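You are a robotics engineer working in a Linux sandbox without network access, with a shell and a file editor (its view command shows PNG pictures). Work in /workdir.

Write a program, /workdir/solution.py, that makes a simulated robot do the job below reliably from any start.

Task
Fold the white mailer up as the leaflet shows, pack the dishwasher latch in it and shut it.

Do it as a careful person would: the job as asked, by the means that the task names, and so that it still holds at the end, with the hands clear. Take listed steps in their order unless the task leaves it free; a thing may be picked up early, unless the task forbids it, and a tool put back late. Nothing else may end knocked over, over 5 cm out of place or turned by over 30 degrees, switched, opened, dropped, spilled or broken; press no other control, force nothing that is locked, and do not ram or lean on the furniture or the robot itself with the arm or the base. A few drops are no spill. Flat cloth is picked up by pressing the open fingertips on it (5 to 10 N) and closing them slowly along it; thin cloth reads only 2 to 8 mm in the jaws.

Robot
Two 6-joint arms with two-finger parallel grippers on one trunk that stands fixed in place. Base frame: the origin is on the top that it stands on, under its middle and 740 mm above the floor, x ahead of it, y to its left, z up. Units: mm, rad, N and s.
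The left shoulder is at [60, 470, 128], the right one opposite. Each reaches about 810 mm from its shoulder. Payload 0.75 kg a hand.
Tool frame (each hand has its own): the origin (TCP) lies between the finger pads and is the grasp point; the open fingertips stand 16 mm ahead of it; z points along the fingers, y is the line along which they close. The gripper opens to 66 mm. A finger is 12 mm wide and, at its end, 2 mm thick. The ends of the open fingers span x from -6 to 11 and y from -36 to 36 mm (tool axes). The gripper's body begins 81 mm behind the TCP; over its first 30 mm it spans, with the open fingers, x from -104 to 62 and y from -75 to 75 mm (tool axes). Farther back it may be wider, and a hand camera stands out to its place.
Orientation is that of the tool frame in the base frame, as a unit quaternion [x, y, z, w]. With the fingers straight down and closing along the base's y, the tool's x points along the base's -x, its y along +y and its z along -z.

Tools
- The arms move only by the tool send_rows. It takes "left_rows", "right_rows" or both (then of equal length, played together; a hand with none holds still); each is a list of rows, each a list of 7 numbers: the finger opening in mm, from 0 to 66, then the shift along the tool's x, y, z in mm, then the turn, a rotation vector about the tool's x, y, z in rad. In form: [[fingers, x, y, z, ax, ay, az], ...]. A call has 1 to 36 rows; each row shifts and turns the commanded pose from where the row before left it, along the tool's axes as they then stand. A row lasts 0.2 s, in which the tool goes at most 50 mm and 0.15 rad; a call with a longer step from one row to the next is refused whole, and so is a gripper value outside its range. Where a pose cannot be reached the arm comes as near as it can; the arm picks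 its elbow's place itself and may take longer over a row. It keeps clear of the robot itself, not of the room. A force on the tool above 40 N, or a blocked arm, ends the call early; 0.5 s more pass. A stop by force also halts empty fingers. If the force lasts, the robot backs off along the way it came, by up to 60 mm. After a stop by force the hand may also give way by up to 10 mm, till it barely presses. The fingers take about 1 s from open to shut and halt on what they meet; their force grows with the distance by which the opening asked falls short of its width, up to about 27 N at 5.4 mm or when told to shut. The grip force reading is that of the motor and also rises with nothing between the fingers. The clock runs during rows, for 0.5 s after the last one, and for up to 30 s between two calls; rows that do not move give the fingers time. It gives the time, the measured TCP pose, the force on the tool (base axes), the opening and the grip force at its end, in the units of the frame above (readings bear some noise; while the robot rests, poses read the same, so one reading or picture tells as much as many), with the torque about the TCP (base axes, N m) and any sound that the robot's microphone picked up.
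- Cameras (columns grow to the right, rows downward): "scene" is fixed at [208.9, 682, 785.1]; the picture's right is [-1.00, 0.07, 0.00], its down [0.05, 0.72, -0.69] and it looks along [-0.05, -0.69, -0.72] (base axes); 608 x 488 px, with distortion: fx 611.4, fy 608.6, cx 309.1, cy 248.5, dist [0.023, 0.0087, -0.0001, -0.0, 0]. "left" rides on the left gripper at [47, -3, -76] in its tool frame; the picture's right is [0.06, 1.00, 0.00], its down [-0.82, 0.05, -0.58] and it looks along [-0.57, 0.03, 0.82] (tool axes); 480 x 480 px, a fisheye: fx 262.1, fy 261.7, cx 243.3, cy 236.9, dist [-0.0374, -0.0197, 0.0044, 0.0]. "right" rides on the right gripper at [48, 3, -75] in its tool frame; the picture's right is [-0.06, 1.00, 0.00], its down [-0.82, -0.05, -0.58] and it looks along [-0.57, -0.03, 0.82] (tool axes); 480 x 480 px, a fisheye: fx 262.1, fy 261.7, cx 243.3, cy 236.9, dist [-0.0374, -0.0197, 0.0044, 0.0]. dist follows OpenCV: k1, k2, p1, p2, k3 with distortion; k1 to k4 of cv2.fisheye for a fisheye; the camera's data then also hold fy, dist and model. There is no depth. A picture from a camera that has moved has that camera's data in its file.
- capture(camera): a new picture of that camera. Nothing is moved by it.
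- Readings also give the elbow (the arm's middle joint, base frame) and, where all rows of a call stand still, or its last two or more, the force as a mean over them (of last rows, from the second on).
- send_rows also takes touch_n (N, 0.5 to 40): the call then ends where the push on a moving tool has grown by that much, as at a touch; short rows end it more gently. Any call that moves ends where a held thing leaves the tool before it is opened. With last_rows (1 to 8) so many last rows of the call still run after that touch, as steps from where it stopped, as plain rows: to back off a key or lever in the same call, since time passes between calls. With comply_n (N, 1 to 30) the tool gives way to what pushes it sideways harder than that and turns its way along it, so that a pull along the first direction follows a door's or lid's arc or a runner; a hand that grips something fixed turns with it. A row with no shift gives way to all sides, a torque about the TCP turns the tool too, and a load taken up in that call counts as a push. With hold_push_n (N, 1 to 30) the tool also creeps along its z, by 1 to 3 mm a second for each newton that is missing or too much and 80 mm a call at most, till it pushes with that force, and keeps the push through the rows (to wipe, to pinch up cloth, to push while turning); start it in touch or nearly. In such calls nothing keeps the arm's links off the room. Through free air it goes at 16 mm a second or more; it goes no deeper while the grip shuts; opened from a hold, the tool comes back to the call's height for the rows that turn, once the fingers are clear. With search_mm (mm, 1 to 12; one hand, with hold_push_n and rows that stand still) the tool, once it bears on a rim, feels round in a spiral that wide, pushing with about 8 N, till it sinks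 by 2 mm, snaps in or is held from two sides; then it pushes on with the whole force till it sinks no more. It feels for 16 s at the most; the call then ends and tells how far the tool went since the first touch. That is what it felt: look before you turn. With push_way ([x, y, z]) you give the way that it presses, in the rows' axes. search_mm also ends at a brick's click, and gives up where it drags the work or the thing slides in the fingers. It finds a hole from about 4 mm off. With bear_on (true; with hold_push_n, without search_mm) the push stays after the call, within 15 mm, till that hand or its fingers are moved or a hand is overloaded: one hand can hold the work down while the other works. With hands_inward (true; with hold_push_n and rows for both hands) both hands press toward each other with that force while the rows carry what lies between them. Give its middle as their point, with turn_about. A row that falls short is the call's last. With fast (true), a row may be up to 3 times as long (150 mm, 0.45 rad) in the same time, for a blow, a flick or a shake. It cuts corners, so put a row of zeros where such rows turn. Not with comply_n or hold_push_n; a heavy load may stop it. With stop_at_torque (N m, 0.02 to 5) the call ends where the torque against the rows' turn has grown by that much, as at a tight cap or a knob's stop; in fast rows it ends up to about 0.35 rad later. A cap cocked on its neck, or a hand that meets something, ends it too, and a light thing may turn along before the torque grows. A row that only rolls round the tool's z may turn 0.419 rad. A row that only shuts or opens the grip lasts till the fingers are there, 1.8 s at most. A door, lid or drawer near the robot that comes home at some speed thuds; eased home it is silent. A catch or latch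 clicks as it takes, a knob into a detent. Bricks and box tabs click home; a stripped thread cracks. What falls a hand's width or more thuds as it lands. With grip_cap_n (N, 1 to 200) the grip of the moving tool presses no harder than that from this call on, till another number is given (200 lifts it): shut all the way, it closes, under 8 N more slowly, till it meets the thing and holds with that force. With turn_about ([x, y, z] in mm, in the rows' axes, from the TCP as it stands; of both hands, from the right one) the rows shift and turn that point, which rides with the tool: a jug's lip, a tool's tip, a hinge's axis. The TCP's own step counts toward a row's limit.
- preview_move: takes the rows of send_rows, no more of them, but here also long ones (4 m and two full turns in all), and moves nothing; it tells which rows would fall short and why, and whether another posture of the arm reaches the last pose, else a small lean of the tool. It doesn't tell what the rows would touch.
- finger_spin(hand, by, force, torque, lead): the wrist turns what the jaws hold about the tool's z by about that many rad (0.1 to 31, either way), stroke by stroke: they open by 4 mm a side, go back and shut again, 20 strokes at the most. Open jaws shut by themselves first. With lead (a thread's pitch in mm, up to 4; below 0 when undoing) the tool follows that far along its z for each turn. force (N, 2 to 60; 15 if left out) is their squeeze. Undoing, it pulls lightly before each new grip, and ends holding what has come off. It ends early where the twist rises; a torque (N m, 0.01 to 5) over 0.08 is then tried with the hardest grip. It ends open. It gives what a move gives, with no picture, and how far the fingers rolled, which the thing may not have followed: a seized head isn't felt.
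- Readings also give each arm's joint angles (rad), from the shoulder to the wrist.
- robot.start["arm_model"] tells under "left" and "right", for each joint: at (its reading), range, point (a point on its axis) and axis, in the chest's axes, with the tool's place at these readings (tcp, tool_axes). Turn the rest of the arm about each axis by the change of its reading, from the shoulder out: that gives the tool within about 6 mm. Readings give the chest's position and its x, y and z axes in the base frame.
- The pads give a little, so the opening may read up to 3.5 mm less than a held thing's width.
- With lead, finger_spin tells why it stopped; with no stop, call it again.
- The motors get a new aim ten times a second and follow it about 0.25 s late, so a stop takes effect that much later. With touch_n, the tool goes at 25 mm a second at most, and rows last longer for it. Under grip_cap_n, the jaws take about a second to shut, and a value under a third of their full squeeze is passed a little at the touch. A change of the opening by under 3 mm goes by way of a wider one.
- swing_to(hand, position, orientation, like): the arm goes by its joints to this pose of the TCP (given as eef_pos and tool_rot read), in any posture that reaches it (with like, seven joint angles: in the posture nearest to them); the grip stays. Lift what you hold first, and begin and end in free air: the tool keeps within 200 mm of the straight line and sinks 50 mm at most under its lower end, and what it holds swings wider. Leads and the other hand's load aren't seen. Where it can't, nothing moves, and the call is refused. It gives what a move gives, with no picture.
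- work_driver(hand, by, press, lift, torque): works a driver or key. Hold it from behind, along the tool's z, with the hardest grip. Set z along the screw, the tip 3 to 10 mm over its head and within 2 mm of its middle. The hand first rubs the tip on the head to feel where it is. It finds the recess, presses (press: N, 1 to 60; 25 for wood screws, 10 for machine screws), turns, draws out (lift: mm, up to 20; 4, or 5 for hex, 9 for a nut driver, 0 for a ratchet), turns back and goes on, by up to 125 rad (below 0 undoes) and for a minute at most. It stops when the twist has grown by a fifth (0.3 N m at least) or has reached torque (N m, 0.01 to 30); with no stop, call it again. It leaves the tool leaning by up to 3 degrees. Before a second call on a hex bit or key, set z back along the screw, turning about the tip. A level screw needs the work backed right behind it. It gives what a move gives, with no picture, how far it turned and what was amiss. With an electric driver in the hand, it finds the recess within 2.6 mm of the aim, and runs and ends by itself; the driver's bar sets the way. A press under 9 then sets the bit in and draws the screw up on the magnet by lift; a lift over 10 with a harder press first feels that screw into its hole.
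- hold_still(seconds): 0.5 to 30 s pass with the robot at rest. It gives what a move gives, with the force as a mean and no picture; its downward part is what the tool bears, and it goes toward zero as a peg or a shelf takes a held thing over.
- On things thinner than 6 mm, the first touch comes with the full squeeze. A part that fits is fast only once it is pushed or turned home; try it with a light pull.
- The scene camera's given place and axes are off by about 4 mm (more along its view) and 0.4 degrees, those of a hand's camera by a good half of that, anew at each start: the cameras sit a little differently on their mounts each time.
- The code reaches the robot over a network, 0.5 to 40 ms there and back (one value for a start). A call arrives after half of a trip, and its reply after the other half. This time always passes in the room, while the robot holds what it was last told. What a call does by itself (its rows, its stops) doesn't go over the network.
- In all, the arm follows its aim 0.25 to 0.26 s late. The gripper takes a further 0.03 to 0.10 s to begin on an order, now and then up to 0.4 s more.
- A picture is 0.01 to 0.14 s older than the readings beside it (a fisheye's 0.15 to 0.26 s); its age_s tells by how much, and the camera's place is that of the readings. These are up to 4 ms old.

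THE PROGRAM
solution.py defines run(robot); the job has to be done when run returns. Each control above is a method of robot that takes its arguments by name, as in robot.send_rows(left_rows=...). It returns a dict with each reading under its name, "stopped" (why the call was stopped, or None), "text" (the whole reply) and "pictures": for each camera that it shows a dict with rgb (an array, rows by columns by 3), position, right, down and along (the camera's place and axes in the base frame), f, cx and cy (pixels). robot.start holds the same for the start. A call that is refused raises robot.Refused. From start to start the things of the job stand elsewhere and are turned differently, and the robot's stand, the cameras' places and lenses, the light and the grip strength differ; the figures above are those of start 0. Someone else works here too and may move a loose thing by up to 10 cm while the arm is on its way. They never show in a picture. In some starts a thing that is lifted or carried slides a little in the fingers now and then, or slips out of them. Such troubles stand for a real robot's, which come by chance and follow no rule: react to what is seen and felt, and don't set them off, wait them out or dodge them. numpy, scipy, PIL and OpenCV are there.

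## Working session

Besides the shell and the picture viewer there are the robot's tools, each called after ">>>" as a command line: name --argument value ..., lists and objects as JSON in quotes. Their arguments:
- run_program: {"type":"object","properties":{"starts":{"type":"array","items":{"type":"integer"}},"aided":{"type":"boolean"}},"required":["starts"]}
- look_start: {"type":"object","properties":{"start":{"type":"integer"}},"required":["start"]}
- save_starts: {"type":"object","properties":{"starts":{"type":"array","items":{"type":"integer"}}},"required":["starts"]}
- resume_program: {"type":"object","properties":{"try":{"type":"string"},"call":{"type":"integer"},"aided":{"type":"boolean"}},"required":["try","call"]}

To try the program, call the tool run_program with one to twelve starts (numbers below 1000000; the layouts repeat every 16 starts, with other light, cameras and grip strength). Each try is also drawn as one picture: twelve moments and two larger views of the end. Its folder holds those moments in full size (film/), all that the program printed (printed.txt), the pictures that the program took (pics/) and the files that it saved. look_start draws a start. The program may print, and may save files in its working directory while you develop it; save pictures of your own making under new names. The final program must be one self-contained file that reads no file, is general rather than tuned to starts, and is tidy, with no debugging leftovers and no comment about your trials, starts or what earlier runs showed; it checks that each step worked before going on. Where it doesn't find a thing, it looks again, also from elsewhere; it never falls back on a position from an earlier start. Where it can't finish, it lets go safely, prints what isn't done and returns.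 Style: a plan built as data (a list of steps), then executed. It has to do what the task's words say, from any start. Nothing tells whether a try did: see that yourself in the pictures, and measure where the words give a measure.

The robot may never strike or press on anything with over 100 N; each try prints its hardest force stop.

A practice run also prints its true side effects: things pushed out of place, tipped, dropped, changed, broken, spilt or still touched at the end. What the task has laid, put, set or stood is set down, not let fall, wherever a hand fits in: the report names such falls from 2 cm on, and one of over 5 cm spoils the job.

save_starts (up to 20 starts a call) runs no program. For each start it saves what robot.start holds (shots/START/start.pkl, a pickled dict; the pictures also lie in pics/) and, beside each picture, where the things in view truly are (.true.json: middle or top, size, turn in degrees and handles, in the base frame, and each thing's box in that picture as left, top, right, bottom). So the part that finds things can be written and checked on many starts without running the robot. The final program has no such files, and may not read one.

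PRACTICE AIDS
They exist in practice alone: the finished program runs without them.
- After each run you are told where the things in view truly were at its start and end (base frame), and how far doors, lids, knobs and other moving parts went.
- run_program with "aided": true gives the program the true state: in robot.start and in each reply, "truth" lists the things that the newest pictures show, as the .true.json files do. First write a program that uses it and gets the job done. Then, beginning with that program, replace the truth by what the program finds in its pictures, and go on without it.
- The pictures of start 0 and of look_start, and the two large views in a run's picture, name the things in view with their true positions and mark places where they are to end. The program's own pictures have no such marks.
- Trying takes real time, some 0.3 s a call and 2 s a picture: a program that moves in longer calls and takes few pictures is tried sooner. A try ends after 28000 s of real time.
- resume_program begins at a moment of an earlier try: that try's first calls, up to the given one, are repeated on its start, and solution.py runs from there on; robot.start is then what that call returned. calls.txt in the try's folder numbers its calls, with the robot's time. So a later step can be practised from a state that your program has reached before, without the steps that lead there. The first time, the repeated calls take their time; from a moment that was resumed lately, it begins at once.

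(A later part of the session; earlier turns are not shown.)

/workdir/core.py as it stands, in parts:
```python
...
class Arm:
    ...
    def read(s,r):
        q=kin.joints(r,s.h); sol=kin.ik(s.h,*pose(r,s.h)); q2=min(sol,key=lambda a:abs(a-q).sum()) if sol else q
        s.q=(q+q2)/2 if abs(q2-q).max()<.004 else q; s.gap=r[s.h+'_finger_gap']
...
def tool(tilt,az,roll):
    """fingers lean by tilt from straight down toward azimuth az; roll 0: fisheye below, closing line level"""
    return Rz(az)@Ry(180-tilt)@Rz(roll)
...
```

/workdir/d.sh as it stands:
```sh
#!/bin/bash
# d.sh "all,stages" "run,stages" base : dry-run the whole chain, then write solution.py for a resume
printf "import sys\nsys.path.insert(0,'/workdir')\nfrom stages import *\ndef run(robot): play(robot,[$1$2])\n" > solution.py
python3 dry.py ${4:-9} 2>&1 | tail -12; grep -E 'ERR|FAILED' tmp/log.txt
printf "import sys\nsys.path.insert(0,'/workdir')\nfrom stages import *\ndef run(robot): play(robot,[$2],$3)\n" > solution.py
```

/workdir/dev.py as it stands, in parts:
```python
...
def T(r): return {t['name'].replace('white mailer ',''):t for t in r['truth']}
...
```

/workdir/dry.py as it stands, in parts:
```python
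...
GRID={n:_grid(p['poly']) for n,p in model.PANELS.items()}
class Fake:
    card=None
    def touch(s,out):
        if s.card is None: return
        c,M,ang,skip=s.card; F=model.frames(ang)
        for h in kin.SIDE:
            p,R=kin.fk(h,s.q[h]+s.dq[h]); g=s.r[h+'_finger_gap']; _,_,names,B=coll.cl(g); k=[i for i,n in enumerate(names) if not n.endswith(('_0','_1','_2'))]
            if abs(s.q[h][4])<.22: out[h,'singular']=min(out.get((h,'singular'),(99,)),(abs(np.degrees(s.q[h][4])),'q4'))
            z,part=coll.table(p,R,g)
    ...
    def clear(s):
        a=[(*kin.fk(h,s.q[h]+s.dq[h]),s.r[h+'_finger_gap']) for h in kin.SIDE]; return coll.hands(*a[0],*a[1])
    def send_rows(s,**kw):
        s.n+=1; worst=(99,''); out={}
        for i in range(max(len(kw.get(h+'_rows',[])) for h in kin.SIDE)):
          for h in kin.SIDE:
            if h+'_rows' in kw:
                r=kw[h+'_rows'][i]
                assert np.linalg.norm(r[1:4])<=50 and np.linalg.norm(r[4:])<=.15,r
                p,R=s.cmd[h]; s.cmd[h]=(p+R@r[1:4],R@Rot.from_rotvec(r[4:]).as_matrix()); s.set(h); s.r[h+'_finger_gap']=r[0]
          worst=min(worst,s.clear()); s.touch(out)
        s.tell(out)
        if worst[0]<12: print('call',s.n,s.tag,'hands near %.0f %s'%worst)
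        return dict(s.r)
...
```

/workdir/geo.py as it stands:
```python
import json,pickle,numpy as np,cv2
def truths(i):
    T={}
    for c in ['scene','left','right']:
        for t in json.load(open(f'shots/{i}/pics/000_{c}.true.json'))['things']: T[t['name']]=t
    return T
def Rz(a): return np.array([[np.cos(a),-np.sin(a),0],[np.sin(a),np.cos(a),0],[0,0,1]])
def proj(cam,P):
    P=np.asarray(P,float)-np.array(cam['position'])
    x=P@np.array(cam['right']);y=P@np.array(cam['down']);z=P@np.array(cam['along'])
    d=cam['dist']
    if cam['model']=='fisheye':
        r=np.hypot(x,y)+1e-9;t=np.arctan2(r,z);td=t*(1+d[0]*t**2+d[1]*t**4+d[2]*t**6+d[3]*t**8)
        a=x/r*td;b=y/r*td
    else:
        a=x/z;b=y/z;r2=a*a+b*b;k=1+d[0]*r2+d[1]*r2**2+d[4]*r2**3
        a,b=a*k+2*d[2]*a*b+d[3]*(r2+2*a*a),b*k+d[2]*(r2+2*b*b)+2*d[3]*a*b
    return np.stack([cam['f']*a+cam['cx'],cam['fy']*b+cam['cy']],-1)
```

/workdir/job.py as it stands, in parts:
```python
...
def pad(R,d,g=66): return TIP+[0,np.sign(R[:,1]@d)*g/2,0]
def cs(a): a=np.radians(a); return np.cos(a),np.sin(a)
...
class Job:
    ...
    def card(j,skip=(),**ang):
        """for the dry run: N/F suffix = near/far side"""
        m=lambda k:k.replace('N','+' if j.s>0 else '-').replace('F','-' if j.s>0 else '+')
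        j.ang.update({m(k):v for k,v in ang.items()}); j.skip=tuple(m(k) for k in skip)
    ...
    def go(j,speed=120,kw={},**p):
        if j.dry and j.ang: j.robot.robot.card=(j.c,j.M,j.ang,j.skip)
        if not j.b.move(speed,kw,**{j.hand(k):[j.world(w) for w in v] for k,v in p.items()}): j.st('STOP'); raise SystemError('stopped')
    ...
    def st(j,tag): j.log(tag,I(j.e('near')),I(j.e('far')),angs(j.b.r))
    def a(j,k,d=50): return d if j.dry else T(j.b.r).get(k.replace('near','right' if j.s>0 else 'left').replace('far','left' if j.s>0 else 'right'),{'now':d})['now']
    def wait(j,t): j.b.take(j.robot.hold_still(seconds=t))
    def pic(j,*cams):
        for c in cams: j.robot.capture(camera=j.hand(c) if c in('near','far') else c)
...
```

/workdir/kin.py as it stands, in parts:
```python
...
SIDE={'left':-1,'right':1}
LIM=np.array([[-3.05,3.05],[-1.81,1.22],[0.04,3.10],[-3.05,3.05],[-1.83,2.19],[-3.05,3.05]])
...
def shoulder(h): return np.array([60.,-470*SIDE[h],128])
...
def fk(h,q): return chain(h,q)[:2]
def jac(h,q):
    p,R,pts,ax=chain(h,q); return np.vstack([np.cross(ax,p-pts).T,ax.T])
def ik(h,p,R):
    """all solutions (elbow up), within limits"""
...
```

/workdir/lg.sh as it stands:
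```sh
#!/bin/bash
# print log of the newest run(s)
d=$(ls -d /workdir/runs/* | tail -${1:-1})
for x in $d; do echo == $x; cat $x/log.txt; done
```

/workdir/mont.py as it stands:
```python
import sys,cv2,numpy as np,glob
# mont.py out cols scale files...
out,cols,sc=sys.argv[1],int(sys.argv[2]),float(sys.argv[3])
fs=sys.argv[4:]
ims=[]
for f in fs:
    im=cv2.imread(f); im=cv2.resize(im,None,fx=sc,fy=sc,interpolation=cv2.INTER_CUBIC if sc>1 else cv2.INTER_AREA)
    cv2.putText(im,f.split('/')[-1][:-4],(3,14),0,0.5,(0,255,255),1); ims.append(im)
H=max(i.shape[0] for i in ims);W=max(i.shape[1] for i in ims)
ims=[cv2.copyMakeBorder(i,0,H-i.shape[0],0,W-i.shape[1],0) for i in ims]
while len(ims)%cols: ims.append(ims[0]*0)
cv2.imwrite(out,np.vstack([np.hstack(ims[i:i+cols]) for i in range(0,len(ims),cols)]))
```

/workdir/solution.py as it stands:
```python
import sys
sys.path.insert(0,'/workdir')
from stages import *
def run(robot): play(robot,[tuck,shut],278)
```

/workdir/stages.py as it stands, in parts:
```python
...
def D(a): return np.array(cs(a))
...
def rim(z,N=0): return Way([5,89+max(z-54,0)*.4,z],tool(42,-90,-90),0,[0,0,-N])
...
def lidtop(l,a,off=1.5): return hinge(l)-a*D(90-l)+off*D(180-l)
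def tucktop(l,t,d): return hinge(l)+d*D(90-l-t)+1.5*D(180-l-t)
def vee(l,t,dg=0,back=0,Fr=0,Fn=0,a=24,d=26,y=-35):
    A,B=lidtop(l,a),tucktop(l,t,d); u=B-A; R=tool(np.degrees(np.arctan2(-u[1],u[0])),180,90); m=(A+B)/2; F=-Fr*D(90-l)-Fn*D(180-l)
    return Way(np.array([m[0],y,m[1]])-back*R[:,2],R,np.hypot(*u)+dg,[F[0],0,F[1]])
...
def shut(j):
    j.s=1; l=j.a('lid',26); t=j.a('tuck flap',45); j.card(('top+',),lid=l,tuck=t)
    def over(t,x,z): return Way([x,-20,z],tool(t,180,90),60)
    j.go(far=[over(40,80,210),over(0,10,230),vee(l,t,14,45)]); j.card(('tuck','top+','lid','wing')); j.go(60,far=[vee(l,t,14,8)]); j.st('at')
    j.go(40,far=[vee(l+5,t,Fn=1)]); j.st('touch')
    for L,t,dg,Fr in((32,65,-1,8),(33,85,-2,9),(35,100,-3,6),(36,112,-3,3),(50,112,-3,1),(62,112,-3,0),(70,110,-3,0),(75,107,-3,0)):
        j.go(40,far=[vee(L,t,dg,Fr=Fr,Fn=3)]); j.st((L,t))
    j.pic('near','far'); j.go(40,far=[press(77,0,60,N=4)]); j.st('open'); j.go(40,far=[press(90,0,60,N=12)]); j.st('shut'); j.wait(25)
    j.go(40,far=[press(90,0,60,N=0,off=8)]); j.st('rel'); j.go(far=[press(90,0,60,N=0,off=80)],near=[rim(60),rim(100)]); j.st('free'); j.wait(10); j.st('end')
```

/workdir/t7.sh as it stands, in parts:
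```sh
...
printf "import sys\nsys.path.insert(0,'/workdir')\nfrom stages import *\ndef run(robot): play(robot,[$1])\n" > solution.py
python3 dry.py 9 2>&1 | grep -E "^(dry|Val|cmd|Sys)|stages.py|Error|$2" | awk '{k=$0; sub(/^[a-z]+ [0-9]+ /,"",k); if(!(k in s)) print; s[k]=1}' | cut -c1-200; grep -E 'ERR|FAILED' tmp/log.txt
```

>>> resume_program --try "060_start9" --call 278 --aided true

```text
start 9: the program ran to its end; ended at 699 s after 39 calls; force stops 0; side effects: none; picture: runs/061_start9/film.png
truly, at the start (base frame, mm): white mailer middle [239.0, -42.0, 2.0], turned 101.0 degrees; dishwasher latch middle [283.0, 200.0, 12.0], turned 150.0 degrees; white mailer inside top [235.0, -43.0, 3.0], turned 101.0 degrees; white mailer left front ear middle [340.0, -138.0, 2.0], turned to -0.0 degrees (shut 90.0, open 0.0); white mailer left outer wall middle [262.0, -159.0, 2.0], turned to -0.0 degrees (shut 90.0, open 0.0); white mailer front wall middle [319.0, -26.0, 2.0], turned to 0.0 degrees (shut 90.0, open 0.0); white mailer left wall top middle [268.0, -187.0, 2.0], turned to 0.0 degrees (shut 90.0, open 0.0); white mailer left inner wall middle [273.0, -215.0, 2.0], turned to 0.0 degrees (shut 90.0, open 0.0); white mailer left back ear middle [182.0, -170.0, 2.0], turned to 0.0 degrees (shut 90.0, open 0.0); white mailer right front ear middle [295.0, 86.0, 2.0], turned to -0.0 degrees (shut 90.0, open 0.0); white mailer back wall middle [158.0, -58.0, 2.0], turned to -0.0 degrees (shut 90.0, open 0.0); white mailer right inner wall middle [204.0, 131.0, 2.0], turned to 0.0 degrees (shut 90.0, open 0.0); white mailer right wall top middle [209.0, 103.0, 2.0], turned to 0.0 degrees (shut 90.0, open 0.0); white mailer right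 outer wall middle [215.0, 75.0, 2.0], turned to -0.0 degrees (shut 90.0, open 0.0); white mailer left lid wing middle [98.0, -173.0, 2.0], turned to 0.0 degrees (shut 90.0, open 0.0); white mailer lid middle [79.0, -74.0, 2.0], turned to -0.0 degrees (shut 90.0, open 0.0)
truly, at the end (base frame, mm): white mailer middle [194.0, -33.0, 2.0], turned 65.0 degrees; white mailer tuck flap middle [246.0, -57.0, 116.0], turned to 32.6 degrees (shut 90.0, open 0.0); white mailer right lid wing middle [230.0, 38.0, 70.0], turned to 96.3 degrees (shut 90.0, open 0.0); white mailer right wall top middle [232.0, 48.0, 53.0], turned to 82.8 degrees (shut 90.0, open 0.0); white mailer right outer wall middle [234.0, 51.0, 27.0], turned to 89.5 degrees (shut 90.0, open 0.0); white mailer right inner wall middle [231.0, 45.0, 28.0], turned to 96.4 degrees (shut 90.0, open 0.0); white mailer lid middle [185.0, -29.0, 84.0], turned to 53.7 degrees (shut 90.0, open 0.0); white mailer left lid wing middle [161.0, -107.0, 70.0], turned to 93.1 degrees (shut 90.0, open 0.0); white mailer front wall middle [246.0, -58.0, 27.0], turned to 88.1 degrees (shut 90.0, open 0.0); white mailer left wall top middle [156.0, -115.0, 53.0], turned to 81.3 degrees (shut 90.0, open 0.0); white mailer left front ear middle [185.0, -129.0, 27.0], turned to 89.5 degrees (shut 90.0, open 0.0); white mailer left inner wall middle [157.0, -111.0, 29.0], turned to 97.8 degrees (shut 90.0, open 0.0); white mailer left outer wall middle [154.0, -118.0, 27.0], turned to 89.5 degrees (shut 90.0, open 0.0); white mailer back wall middle [144.0, -9.0, 27.0], turned to 91.5 degrees (shut 90.0, open 0.0); mailer leaflet middle [-181.0, -146.0, 133.0], turned 93.0 degrees
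truly, parts that move: white mailer left front ear turns from 90 (shut) to 0 (open) degrees: -0 at the start, -0 to 89.5 on the way, 89.5 at the end; white mailer left outer wall turns from 90 (shut) to 0 (open) degrees: -0 at the start, -0 to 89.5 on the way, 89.5 at the end; white mailer front wall turns from 90 (shut) to 0 (open) degrees: 0 at the start, 0 to 88.1 on the way, 88.1 at the end; white mailer left wall top turns from 90 (shut) to 0 (open) degrees: 0 at the start, 0 to 81.3 on the way, 81.3 at the end; white mailer left inner wall turns from 90 (shut) to 0 (open) degrees: 0 at the start, 0 to 98 on the way, 97.8 at the end; white mailer left back ear turns from 90 (shut) to 0 (open) degrees: 0 at the start, 0 to 89.5 on the way, 89.5 at the end; white mailer right front ear turns from 90 (shut) to 0 (open) degrees: -0 at the start, -0 to 90.1 on the way, 90.1 at the end; white mailer back wall turns from 90 (shut) to 0 (open) degrees: -0 at the start, -0 to 91.5 on the way, 91.5 at the end
```

```bash
cd /workdir; cat > ll.sh <<'E'
#!/bin/bash
./lg.sh | sed -E 's/ [LR](BE|FE|IW|OW|WT)=[-0-9]+//g' | cut -c1-150
E
chmod +x ll.sh; ./ll.sh; cat runs/061_start9/printed.txt | head; ls runs/061_start9/pics | tail -6
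```

```text
== /workdir/runs/061_start9
-- tuck after call 281
touch [-0 1 0] [0 0 -1] (195,-34) y-25 BW=91 FW=88 LLW=93 RLW=96
hold [-0 0 0] [0 -0 -1] (195,-34) y-25 BW=91 FW=88 LLW=93 RLW=96
grasp [-0 0 -0] [0 -1 -2] (195,-34) y-25 BW=91 FW=88 LLW=93 RLW=96
30 [-0 0 -0] [8 -0 -2] (195,-33) y-25 BW=91 FW=88 LLW=93 L=3 RLW=96 TF=22
60 [-1 1 0] [5 -1 -1] (195,-33) y-25 BW=91 FW=88 LLW=93 RLW=96 TF=58
95 [-0 1 0] [4 -0 -2] (194,-33) y-25 BW=91 FW=88 LLW=93 RLW=96 TF=94
20 [-0 0 -0] [-2 -1 -0] (194,-33) y-25 BW=92 FW=88 LLW=93 L=16 RLW=96 TF=82
40 [-0 0 -0] [-2 -1 1] (194,-33) y-25 FW=88 LLW=93 L=36 RLW=96 TF=63
58 [-0 0 -0] [0 -1 0] (194,-33) y-25 FW=88 LLW=93 L=55 RLW=96 TF=43
rel [-1 0 -0] [1 0 1] (194,-33) y-25 BW=92 FW=88 LLW=93 L=26 RLW=96 TF=43
-- shut after call 298
at [-1 1 -0] [0 -0 1] (194,-33) y-25 BW=92 FW=88 LLW=93 L=26 RLW=96 TF=43
touch [-1 1 -0] [1 -0 -0] (194,-33) y-25 BW=92 FW=88 LLW=93 L=29 RLW=96 TF=43
(32, 65) [-0 1 0] [3 -1 -4] (194,-33) y-25 BW=92 FW=88 LLW=93 L=36 RLW=96 TF=51
(33, 85) [-0 1 0] [7 -1 -3] (194,-33) y-25 BW=91 FW=88 LLW=93 L=40 RLW=96 TF=61
(35, 100) [-0 1 0] [10 -1 -1] (194,-33) y-25 BW=91 FW=88 LLW=93 L=43 RLW=96 TF=68
(36, 112) [-1 1 0] [13 -1 1] (194,-33) y-25 BW=91 FW=88 LLW=93 L=44 RLW=96 TF=74
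(50, 112) [-1 1 0] [12 -1 -1] (194,-33) y-25 FW=88 LLW=93 L=58 RLW=96 TF=76
(62, 112) [-1 0 0] [11 -1 -2] (194,-33) y-25 FW=88 LLW=93 L=69 RLW=96 TF=75
(70, 110) [-1 0 0] [11 -1 -2] (194,-33) y-26 FW=88 LLW=93 L=76 RLW=96 TF=72
(75, 107) [-1 0 0] [10 -2 -2] (194,-33) y-26 FW=88 LLW=93 L=81 RLW=96 TF=69
open [-1 0 0] [-2 -0 0] (193,-33) y-26 BW=91 FW=88 LLW=93 L=75 RLW=96 TF=48
shut [-1 1 0] [-1 -3 2] (193,-33) y-26 BW=92 FW=88 LLW=93 L=86 RLW=96 TF=25
rel [-1 1 0] [-0 0 1] (194,-33) y-26 BW=92 FW=88 LLW=93 L=83 RLW=96 TF=32
free [0 -0 -0] [-1 0 1] (194,-33) y-25 BW=92 FW=88 LLW=93 L=54 RLW=96 TF=33
end [2 -1 3] [0 1 4] (194,-33) y-25 BW=92 FW=88 LLW=93 L=54 RLW=96 TF=33
-- end after call 317
330_scene.json
330_scene.png
362_left.json
362_left.png
363_right.json
363_right.png
```

```bash
cd /workdir; python3 mont.py tmp/a.png 2 1 runs/061_start9/pics/362_left.png runs/061_start9/pics/363_right.png; grep -n . runs/061_start9/calls.txt | tail -24 | cut -c1-110
```

```text
294:294 629.7 s send_rows
295:295 631.1 s send_rows
296:296 636.6 s hold_still
297:297 638.3 s send_rows
298:298 640.6 s send_rows
299:299 645.0 s send_rows
300:300 646.3 s send_rows
301:301 647.5 s send_rows
302:302 648.6 s send_rows
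303:303 649.7 s send_rows
304:304 651.0 s send_rows
305:305 652.0 s send_rows
306:306 653.3 s send_rows
307:307 654.4 s send_rows
308:308 655.3 s send_rows
309:309 656.3 s send_rows
310:310 656.3 s capture
311:311 656.3 s capture
312:312 658.8 s send_rows
313:313 660.0 s send_rows
314:314 685.5 s hold_still
315:315 686.6 s send_rows
316:316 688.7 s send_rows
317:317 699.2 s hold_still
```

View /workdir/tmp/a.png

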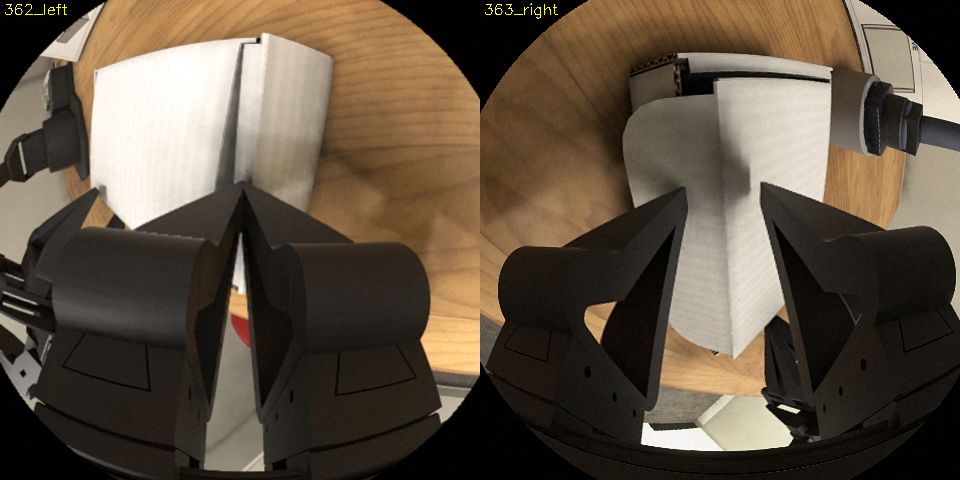

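```bash
cd /workdir; python3 - <<'E'
s=open('stages.py').read()
s=s[:s.index('def vee(')]
s+='''def vee(l,t,clear=5,back=0,load=1,a=40,d=33,y=-35,Fn=0):
    A,B=lidtop(l,a,1.5+clear),tucktop(l,t,d); u=B-A; R=tool(np.degrees(np.arctan2(-u[1],u[0])),180,90); g=min(66,np.hypot(*u))
    Mt=np.clip((t-43)*7,0,280); Ml=np.clip((l-26)*10,0,290); N=Mt/d; f=np.clip(((Ml-Mt)/110-N*cs(t)[0])/cs(t)[1],-.6*N,.6*N)
    F=load*(-N*D(180-l-t)+f*D(90-l-t))-Fn*D(180-l)
    return Way(np.array([B[0],y,B[1]])-back*R[:,2],R,g,[F[0],0,F[1]],pad(R,[1,0,0],g))
def press(l,t,g=66,N=3,a=36,y=-35,off=1.5):
    x,z=lidtop(l,a,off); R=tool(t,180,90); return Way([x,y,z],R,g,[0,0,-N],pad(R,[-1,0,0],g))
def shut(j):
    j.s=1; l=j.a('lid',26); t=j.a('tuck flap',45); j.card(('top+',),lid=l,tuck=t)
    def over(t,x,z): return Way([x,-20,z],tool(t,180,90),66)
    j.go(far=[over(40,80,210),over(0,10,230),vee(l,t,8,45,0)]); j.card(('tuck','top+','lid','wing')); j.go(60,far=[vee(l,t,8,8,0)]); j.st('at')
    for L,t in((32,46),(44,56),(50,70),(53,85),(55,100),(57,112),(65,112),(70,111)):
        j.go(40,far=[vee(L,t)]); j.st((L,t))
    j.go(40,far=[vee(72,109,-1,Fn=2)]); j.st('in')
    j.pic('near','far'); j.go(40,far=[press(75,5,50,N=5,a=40)]); j.st('open'); j.go(40,far=[press(80,0,62,N=6,a=40)]); j.st(80); j.go(40,far=[press(90,0,62,N=14,a=40)]); j.st('shut'); j.wait(25)
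    j.go(40,far=[press(90,0,62,N=0,off=8)]); j.st('rel'); j.go(far=[press(90,0,62,N=0,off=80)],near=[rim(60),rim(100)]); j.st('free'); j.wait(10); j.st('end')
'''
s=s.replace("j.s=1; l=j.a('lid',26);","j.s=1; j.go(near=[rim(54,22)]); l=j.a('lid',26);")
open('stages.py','w').write(s)
E
ALL="to_edge,front_up,to_a,back_up,back_over,to_b,ears_p,side_p,over_p,to_c,ears_m,side_m,over_m,wing_m,to_d,wing_p,pack,tuck"; ./d.sh "$ALL," "shut" 298 | tail -3
```

```text
call 254 shut hands near 11 L.rail-R.block
call 256 shut hands near 10 L.rail-R.block
dry ok 257 calls
```

>>> resume_program --try "061_start9" --call 298 --aided true

```text
start 9: the program ran to its end; ended at 704 s after 24 calls; force stops 0; side effects: none; picture: runs/062_start9/film.png
truly, at the start (base frame, mm): white mailer middle [239.0, -42.0, 2.0], turned 101.0 degrees; dishwasher latch middle [283.0, 200.0, 12.0], turned 150.0 degrees; white mailer inside top [235.0, -43.0, 3.0], turned 101.0 degrees; white mailer left front ear middle [340.0, -138.0, 2.0], turned to -0.0 degrees (shut 90.0, open 0.0); white mailer left outer wall middle [262.0, -159.0, 2.0], turned to -0.0 degrees (shut 90.0, open 0.0); white mailer front wall middle [319.0, -26.0, 2.0], turned to 0.0 degrees (shut 90.0, open 0.0); white mailer left wall top middle [268.0, -187.0, 2.0], turned to 0.0 degrees (shut 90.0, open 0.0); white mailer left inner wall middle [273.0, -215.0, 2.0], turned to 0.0 degrees (shut 90.0, open 0.0); white mailer left back ear middle [182.0, -170.0, 2.0], turned to 0.0 degrees (shut 90.0, open 0.0); white mailer right front ear middle [295.0, 86.0, 2.0], turned to -0.0 degrees (shut 90.0, open 0.0); white mailer back wall middle [158.0, -58.0, 2.0], turned to -0.0 degrees (shut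 90.0, open 0.0); white mailer right inner wall middle [204.0, 131.0, 2.0], turned to 0.0 degrees (shut 90.0, open 0.0); white mailer right wall top middle [209.0, 103.0, 2.0], turned to 0.0 degrees (shut 90.0, open 0.0); white mailer right outer wall middle [215.0, 75.0, 2.0], turned to -0.0 degrees (shut 90.0, open 0.0); white mailer left lid wing middle [98.0, -173.0, 2.0], turned to 0.0 degrees (shut 90.0, open 0.0); white mailer lid middle [79.0, -74.0, 2.0], turned to -0.0 degrees (shut 90.0, open 0.0)
truly, at the end (base frame, mm): white mailer middle [192.0, -33.0, 2.0], turned 64.0 degrees; white mailer inside top [189.0, -31.0, 3.0], turned 64.0 degrees; white mailer right wall top middle [232.0, 49.0, 53.0], turned to 82.8 degrees (shut 90.0, open 0.0); white mailer right outer wall middle [233.0, 52.0, 27.0], turned to 89.5 degrees (shut 90.0, open 0.0); white mailer right lid wing middle [228.0, 39.0, 32.0], turned to 96.3 degrees (shut 90.0, open 0.0); white mailer right inner wall middle [230.0, 45.0, 28.0], turned to 96.4 degrees (shut 90.0, open 0.0); white mailer lid middle [192.0, -33.0, 50.0], turned to 90.9 degrees (shut 90.0, open 0.0); white mailer left wall top middle [153.0, -114.0, 53.0], turned to 81.3 degrees (shut 90.0, open 0.0); white mailer front wall middle [244.0, -58.0, 27.0], turned to 86.8 degrees (shut 90.0, open 0.0); white mailer tuck flap middle [241.0, -56.0, 26.0], turned to 88.5 degrees (shut 90.0, open 0.0); white mailer left front ear middle [183.0, -128.0, 27.0], turned to 89.5 degrees (shut 90.0, open 0.0); white mailer left lid wing middle [157.0, -106.0, 32.0], turned to 93.1 degrees (shut 90.0, open 0.0); white mailer left inner wall middle [155.0, -110.0, 29.0], turned to 97.8 degrees (shut 90.0, open 0.0); white mailer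 left outer wall middle [152.0, -117.0, 27.0], turned to 89.5 degrees (shut 90.0, open 0.0); white mailer back wall middle [142.0, -8.0, 27.0], turned to 91.5 degrees (shut 90.0, open 0.0); mailer leaflet middle [-181.0, -146.0, 133.0], turned 93.0 degrees
truly, parts that move: white mailer left front ear turns from 90 (shut) to 0 (open) degrees: -0 at the start, -0 to 89.5 on the way, 89.5 at the end; white mailer left outer wall turns from 90 (shut) to 0 (open) degrees: -0 at the start, -0 to 89.5 on the way, 89.5 at the end; white mailer front wall turns from 90 (shut) to 0 (open) degrees: 0 at the start, 0 to 88 on the way, 86.8 at the end; white mailer left wall top turns from 90 (shut) to 0 (open) degrees: 0 at the start, 0 to 81.3 on the way, 81.3 at the end; white mailer left inner wall turns from 90 (shut) to 0 (open) degrees: 0 at the start, 0 to 97.9 on the way, 97.8 at the end; white mailer left back ear turns from 90 (shut) to 0 (open) degrees: 0 at the start, 0 to 89.5 on the way, 89.5 at the end; white mailer right front ear turns from 90 (shut) to 0 (open) degrees: -0 at the start, -0 to 90.1 on the way, 89.5 at the end; white mailer back wall turns from 90 (shut) to 0 (open) degrees: -0 at the start, -0 to 91.5 on the way, 91.5 at the end
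```

```bash
cd /workdir; ./ll.sh; cat runs/062_start9/printed.txt | head; cp stages.py tmp/stages_062.py
```

```text
== /workdir/runs/062_start9
-- shut after call 301
at [0 2 0] [0 0 0] (194,-33) y-25 BW=92 FW=88 LLW=93 L=26 TF=43
(32, 46) [1 2 0] [1 0 -0] (194,-33) y-25 BW=92 FW=88 LLW=93 L=31 TF=43
(44, 56) [0 2 0] [0 -0 -1] (194,-33) y-25 BW=92 FW=88 LLW=93 L=43 TF=52
(50, 70) [0 2 0] [1 -0 -1] (194,-33) y-25 BW=92 FW=88 LLW=93 L=50 TF=64
(53, 85) [0 2 0] [1 -0 -1] (194,-33) y-25 BW=92 FW=88 LLW=93 L=53 TF=81
(55, 100) [0 2 0] [4 -0 -2] (194,-33) y-25 BW=92 FW=88 LLW=93 L=56 TF=91
(57, 112) [0 2 0] [4 -2 -3] (193,-33) y-26 BW=92 FW=88 LLW=93 L=58 TF=102
(65, 112) [0 2 0] [2 -2 -1] (193,-33) y-26 BW=92 FW=88 LLW=93 L=65 TF=104
(70, 111) [-0 2 -0] [1 -2 -1] (193,-33) y-26 BW=92 FW=88 LLW=93 L=69 TF=104
in [0 2 -0] [-0 -2 -0] (192,-33) y-26 BW=92 FW=87 LLW=93 L=70 TF=101
open [0 2 -0] [-4 -1 1] (192,-33) y-26 BW=92 FW=87 LLW=93 L=72 RLW=96 TF=99
80 [0 2 -0] [-4 0 -1] (192,-33) y-26 BW=92 FW=87 LLW=93 L=78 RLW=96 TF=97
shut [0 2 -0] [-2 -4 -3] (192,-33) y-26 BW=92 FW=87 LLW=93 L=91 RLW=96 TF=88
rel [-0 2 -0] [-0 1 0] (192,-33) y-26 BW=92 FW=87 LLW=93 L=91 RLW=96 TF=88
free [1 -0 -2] [0 0 1] (192,-33) y-26 BW=92 FW=87 LLW=93 L=91 RLW=96 TF=88
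end [2 -0 2] [0 1 4] (192,-33) y-26 BW=92 FW=87 LLW=93 L=91 RLW=96 TF=88
-- end after call 322
```

View /workdir/runs/062_start9/film.png

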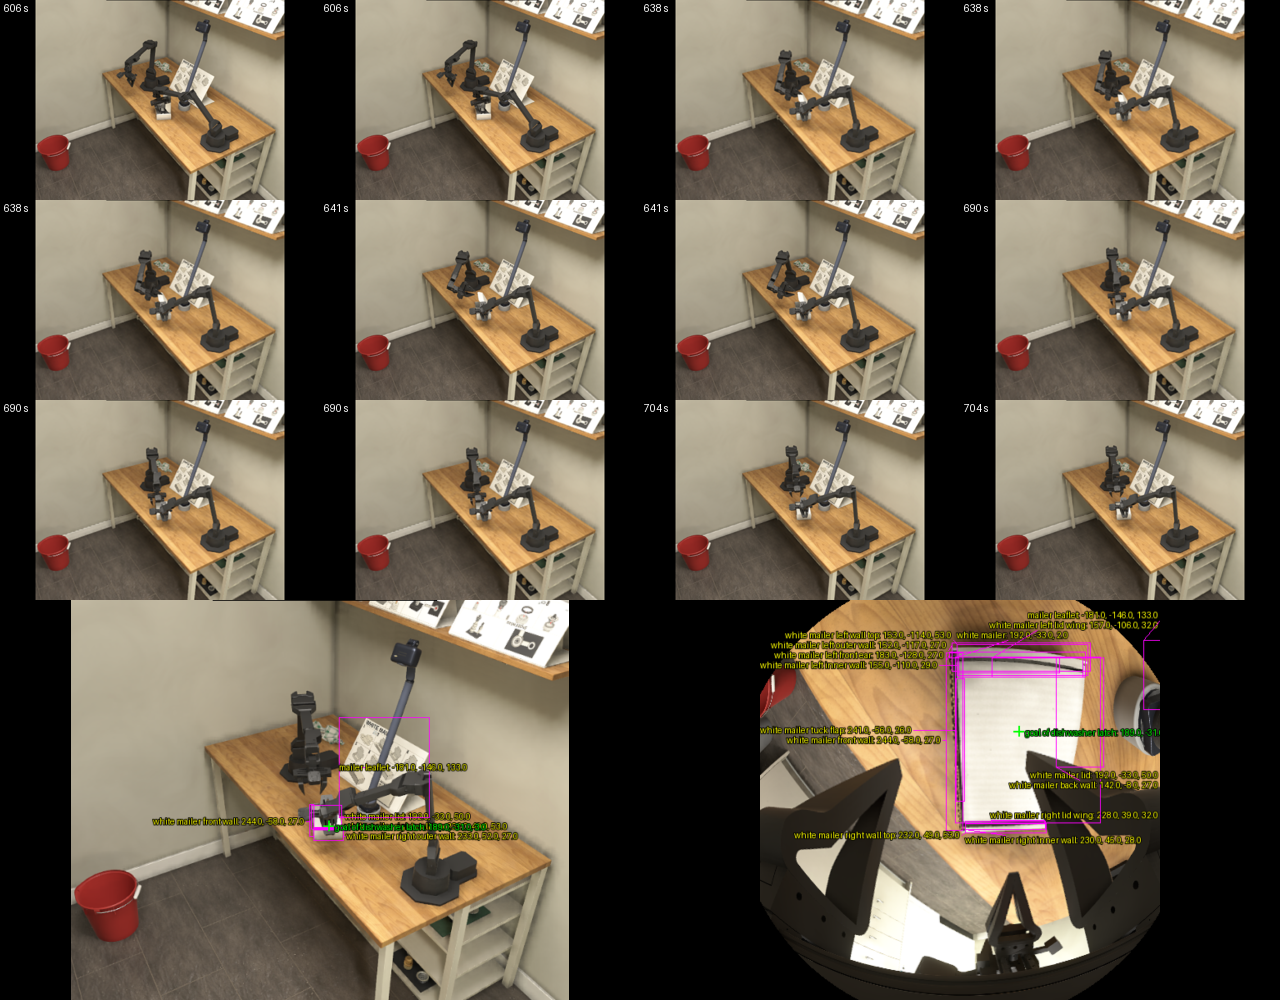

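```bash
cd /workdir
ALL="to_edge,front_up,to_a,back_up,back_over,to_b,ears_p,side_p,over_p,to_c,ears_m,side_m,over_m,wing_m,to_d,wing_p,pack,tuck,shut"
python3 - <<'E'
s=open('dry.py').read()
s=s.replace("worst=min(worst,s.clear()); s.touch(out)\n","worst=min(worst,s.clear()); s.touch(out); POSES.extend((s.tag,h,s.q[h]+s.dq[h],s.r[h+'_finger_gap']) for h in kin.SIDE)\n")
s=s.replace("class Fake:","POSES=[]\nclass Fake:")+"pickle.dump(POSES,open('/workdir/tmp/poses.pkl','wb'))\n"
open('dry.py','w').write(s)
E
./d.sh "$ALL" "" 0 | tail -1
cat > t10.py <<'E'
import pickle,itertools,numpy as np,kin,coll,cv2
from core import *
from geo import truths
P=pickle.load(open('tmp/poses.pkl','rb'))
# swept zone
im=np.full((900,700,3),255,np.uint8); px=lambda p:(int(p[0]+150),int(450-p[1]))
for tag,h,q,g in P:
    if tag=='pack': continue
    p,R=kin.fk(h,q); C=coll.cl(g)[0]@R.T+p
    for c in C[C[:,2]<32]: cv2.circle(im,px(c),3,(200,120,0) if h=='left' else (0,160,0),-1)
for i in range(16):
    t=truths(i).get('dishwasher latch')
    if t: cv2.polylines(im,[np.int32(cv2.boxPoints((px(t['centre']),(93,40),-t['yaw'])))],True,(0,0,0)); cv2.putText(im,str(i),px(t['centre']),0,.5,(0,0,255))
    t=truths(i).get('mailer leaflet')
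    if t: print(i,t['centre'],t['size'],t['yaw'])
cv2.circle(im,px((0,0)),47,(0,0,0)); cv2.line(im,px((278,-450)),px((278,450)),(0,0,255)); cv2.imwrite('tmp/a.png',im)
E
python3 t10.py
```

```text
dry ok 257 calls
4 [459.0, 30.0, 133.0] [420.0, 193.0, 265.0] -106.0
```

View /workdir/tmp/a.png

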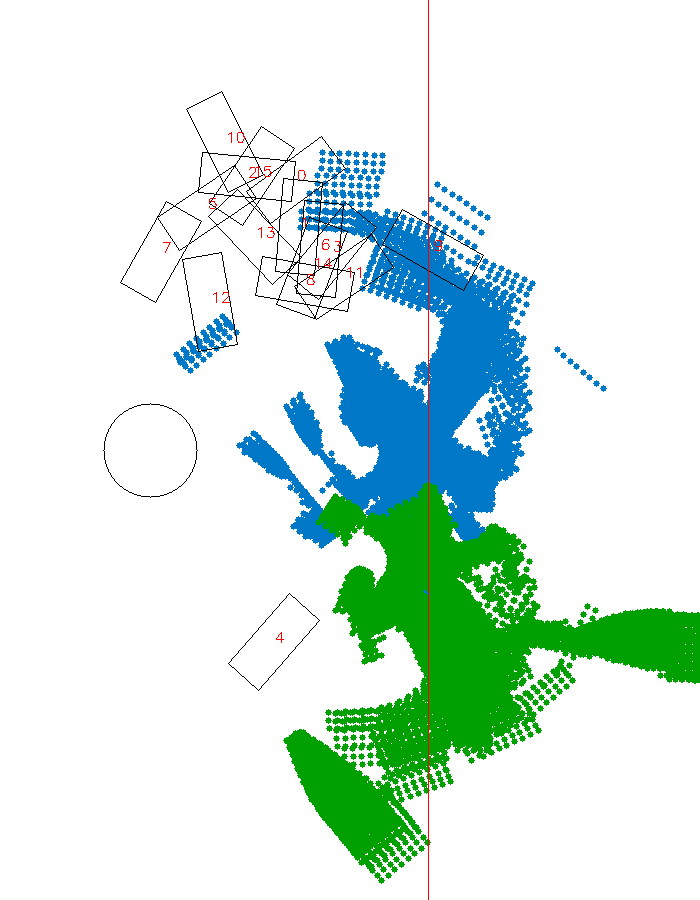

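```bash
cd /workdir; cat > t11.py <<'E'
import pickle,itertools,numpy as np,kin,coll
from core import *
from geo import truths
P=pickle.load(open('tmp/poses.pkl','rb'))
MP=np.array([47,0,-76.]); V=np.array([-np.sin(.25),0,np.cos(.25)])
def sk(v): return np.array([[0,-v[2],v[1]],[v[2],0,-v[0]],[-v[1],v[0],0]])
W={}
for h in SIDE:
    Q=[q for t,hh,q,g in P if hh==h and kin.fk(h,q)[0][2]<110][::25]; W[h]=sum((J:=kin.jac(h,q)[:3]).T@J for q in Q)/len(Q)
def view(h,c,t,az,roll,d):
    v=c-kin.shoulder(h); s=-SIDE[h]; R=tool(t,np.degrees(np.arctan2(v[1],v[0]))+s*az,s*roll); return c-R@(d*V+MP),R
def info(h,c,v):
    p,R=view(h,c,*v); sol=[q for q in kin.ik(h,p,R) if min((q-kin.LIM[:,0]).min(),(kin.LIM[:,1]-q).min())>.1]
    if not sol: return None
    C=coll.cl(66)[0]@R.T+p
    if C[:,2].min()<55 or (C[:,0]+.25*C[:,2]).min()<90: return None
    q=min(sol,key=lambda q:abs(q[3])); J=kin.jac(h,q); A=np.zeros((6,12)); e=c-p
    A[:3,:6]=J[:3]-sk(e)@J[3:]; A[3:,:6]=J[3:]; A[:3,6:9]=R; A[:3,9:]=-sk(e-R@MP)@R; A[3:,9:]=R
    A/=np.array([.8,.8,1.2,.004,.004,.003])[:,None]
    B=np.zeros((6,3)); B[0,0]=B[1,1]=1/.8; B[5,2]=1/.003
    F=np.zeros((6,27)); k=0 if h=='left' else 12; F[:,k:k+12]=A; F[:,24:]=B; return F.T@F
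cs=[]
for i in range(16):
    if i==4: continue
    m=truths(i)['white mailer']; cs.append(np.array([*m['centre'][:2],0.])+Rz(m['yaw']-90)@[-20,0,0])
cand=list(itertools.product((0,20,40,55),(-90,-45,0,45,90),(-135,-90,-45,0,45,90,135,170),(230,310)))
F={(h,v):[info(h,c,v) for c in cs] for h in SIDE for v in cand}
pr=np.diag(np.r_[[1/.02]*6,[1/2.5]*3,[1/.004]*3,[1/.02]*6,[1/2.5]*3,[1/.004]*3,0,0,0]**2+1e-9)
H=[pr.copy() for c in cs]
def cost(H):
    C=np.linalg.inv(H); return np.trace(W['left']@C[:6,:6]),np.trace(W['right']@C[12:18,12:18])
sel=[]
for it in range(20):
    h=list(SIDE)[it%2]
    sc={v:np.mean([sum(cost(a if f is None else a+f)) for a,f in zip(H,F[h,v])]) for v in cand if (h,v) not in sel and sum(f is not None for f in F[h,v])>=8}
    v=min(sc,key=sc.get); sel.append((h,v)); H=[a if f is None else a+f for a,f in zip(H,F[h,v])]
    E=np.sqrt([cost(a) for a in H]); print(h,v,sum(f is not None for f in F[h,v]),E.mean(0),E.max(0))
E
time python3 t11.py
```

```text
left (40, -45, 135, 230) 15 [11.1 14.6] [11.2 14.6]
right (40, -90, 90, 230) 15 [6.2 5.8] [6.8 6.2]
left (20, -45, -135, 230) 14 [4.9 5.4] [5.8 6.2]
right (55, -45, -90, 310) 15 [4.  3.8] [5.  4.6]
left (55, -45, -90, 310) 15 [3.  3.5] [3.9 4.1]
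right (0, -90, -90, 310) 15 [2.6 2.4] [3.5 2.7]
left (20, 0, 45, 310) 14 [2.1 2.2] [2.4 2.5]
right (55, -45, 45, 310) 15 [2.  1.7] [2.3 2. ]
left (40, -45, 90, 230) 15 [1.7 1.6] [2.1 1.9]
right (55, -90, -90, 310) 15 [1.6 1.4] [2.1 1.7]
left (55, -45, 90, 310) 15 [1.5 1.4] [1.7 1.5]
right (0, 0, 135, 310) 14 [1.4 1.3] [1.7 1.5]
left (55, 0, 170, 310) 9 [1.3 1.2] [1.7 1.5]
right (55, -90, 170, 310) 14 [1.3 1.2] [1.7 1.4]
left (55, -45, 0, 310) 15 [1.2 1.1] [1.6 1.3]
right (0, 0, 0, 310) 15 [1.2 1.1] [1.6 1.3]
left (20, 0, 0, 310) 13 [1.1 1.1] [1.6 1.3]
right (55, -90, 0, 310) 14 [1.1 1. ] [1.6 1.2]
left (55, -45, -45, 310) 15 [1.1 1. ] [1.5 1.2]
right (55, -45, -45, 310) 15 [1. 1.] [1.5 1.1]
real	0m3.602s
user	0m3.680s
sys	0m0.108s
```

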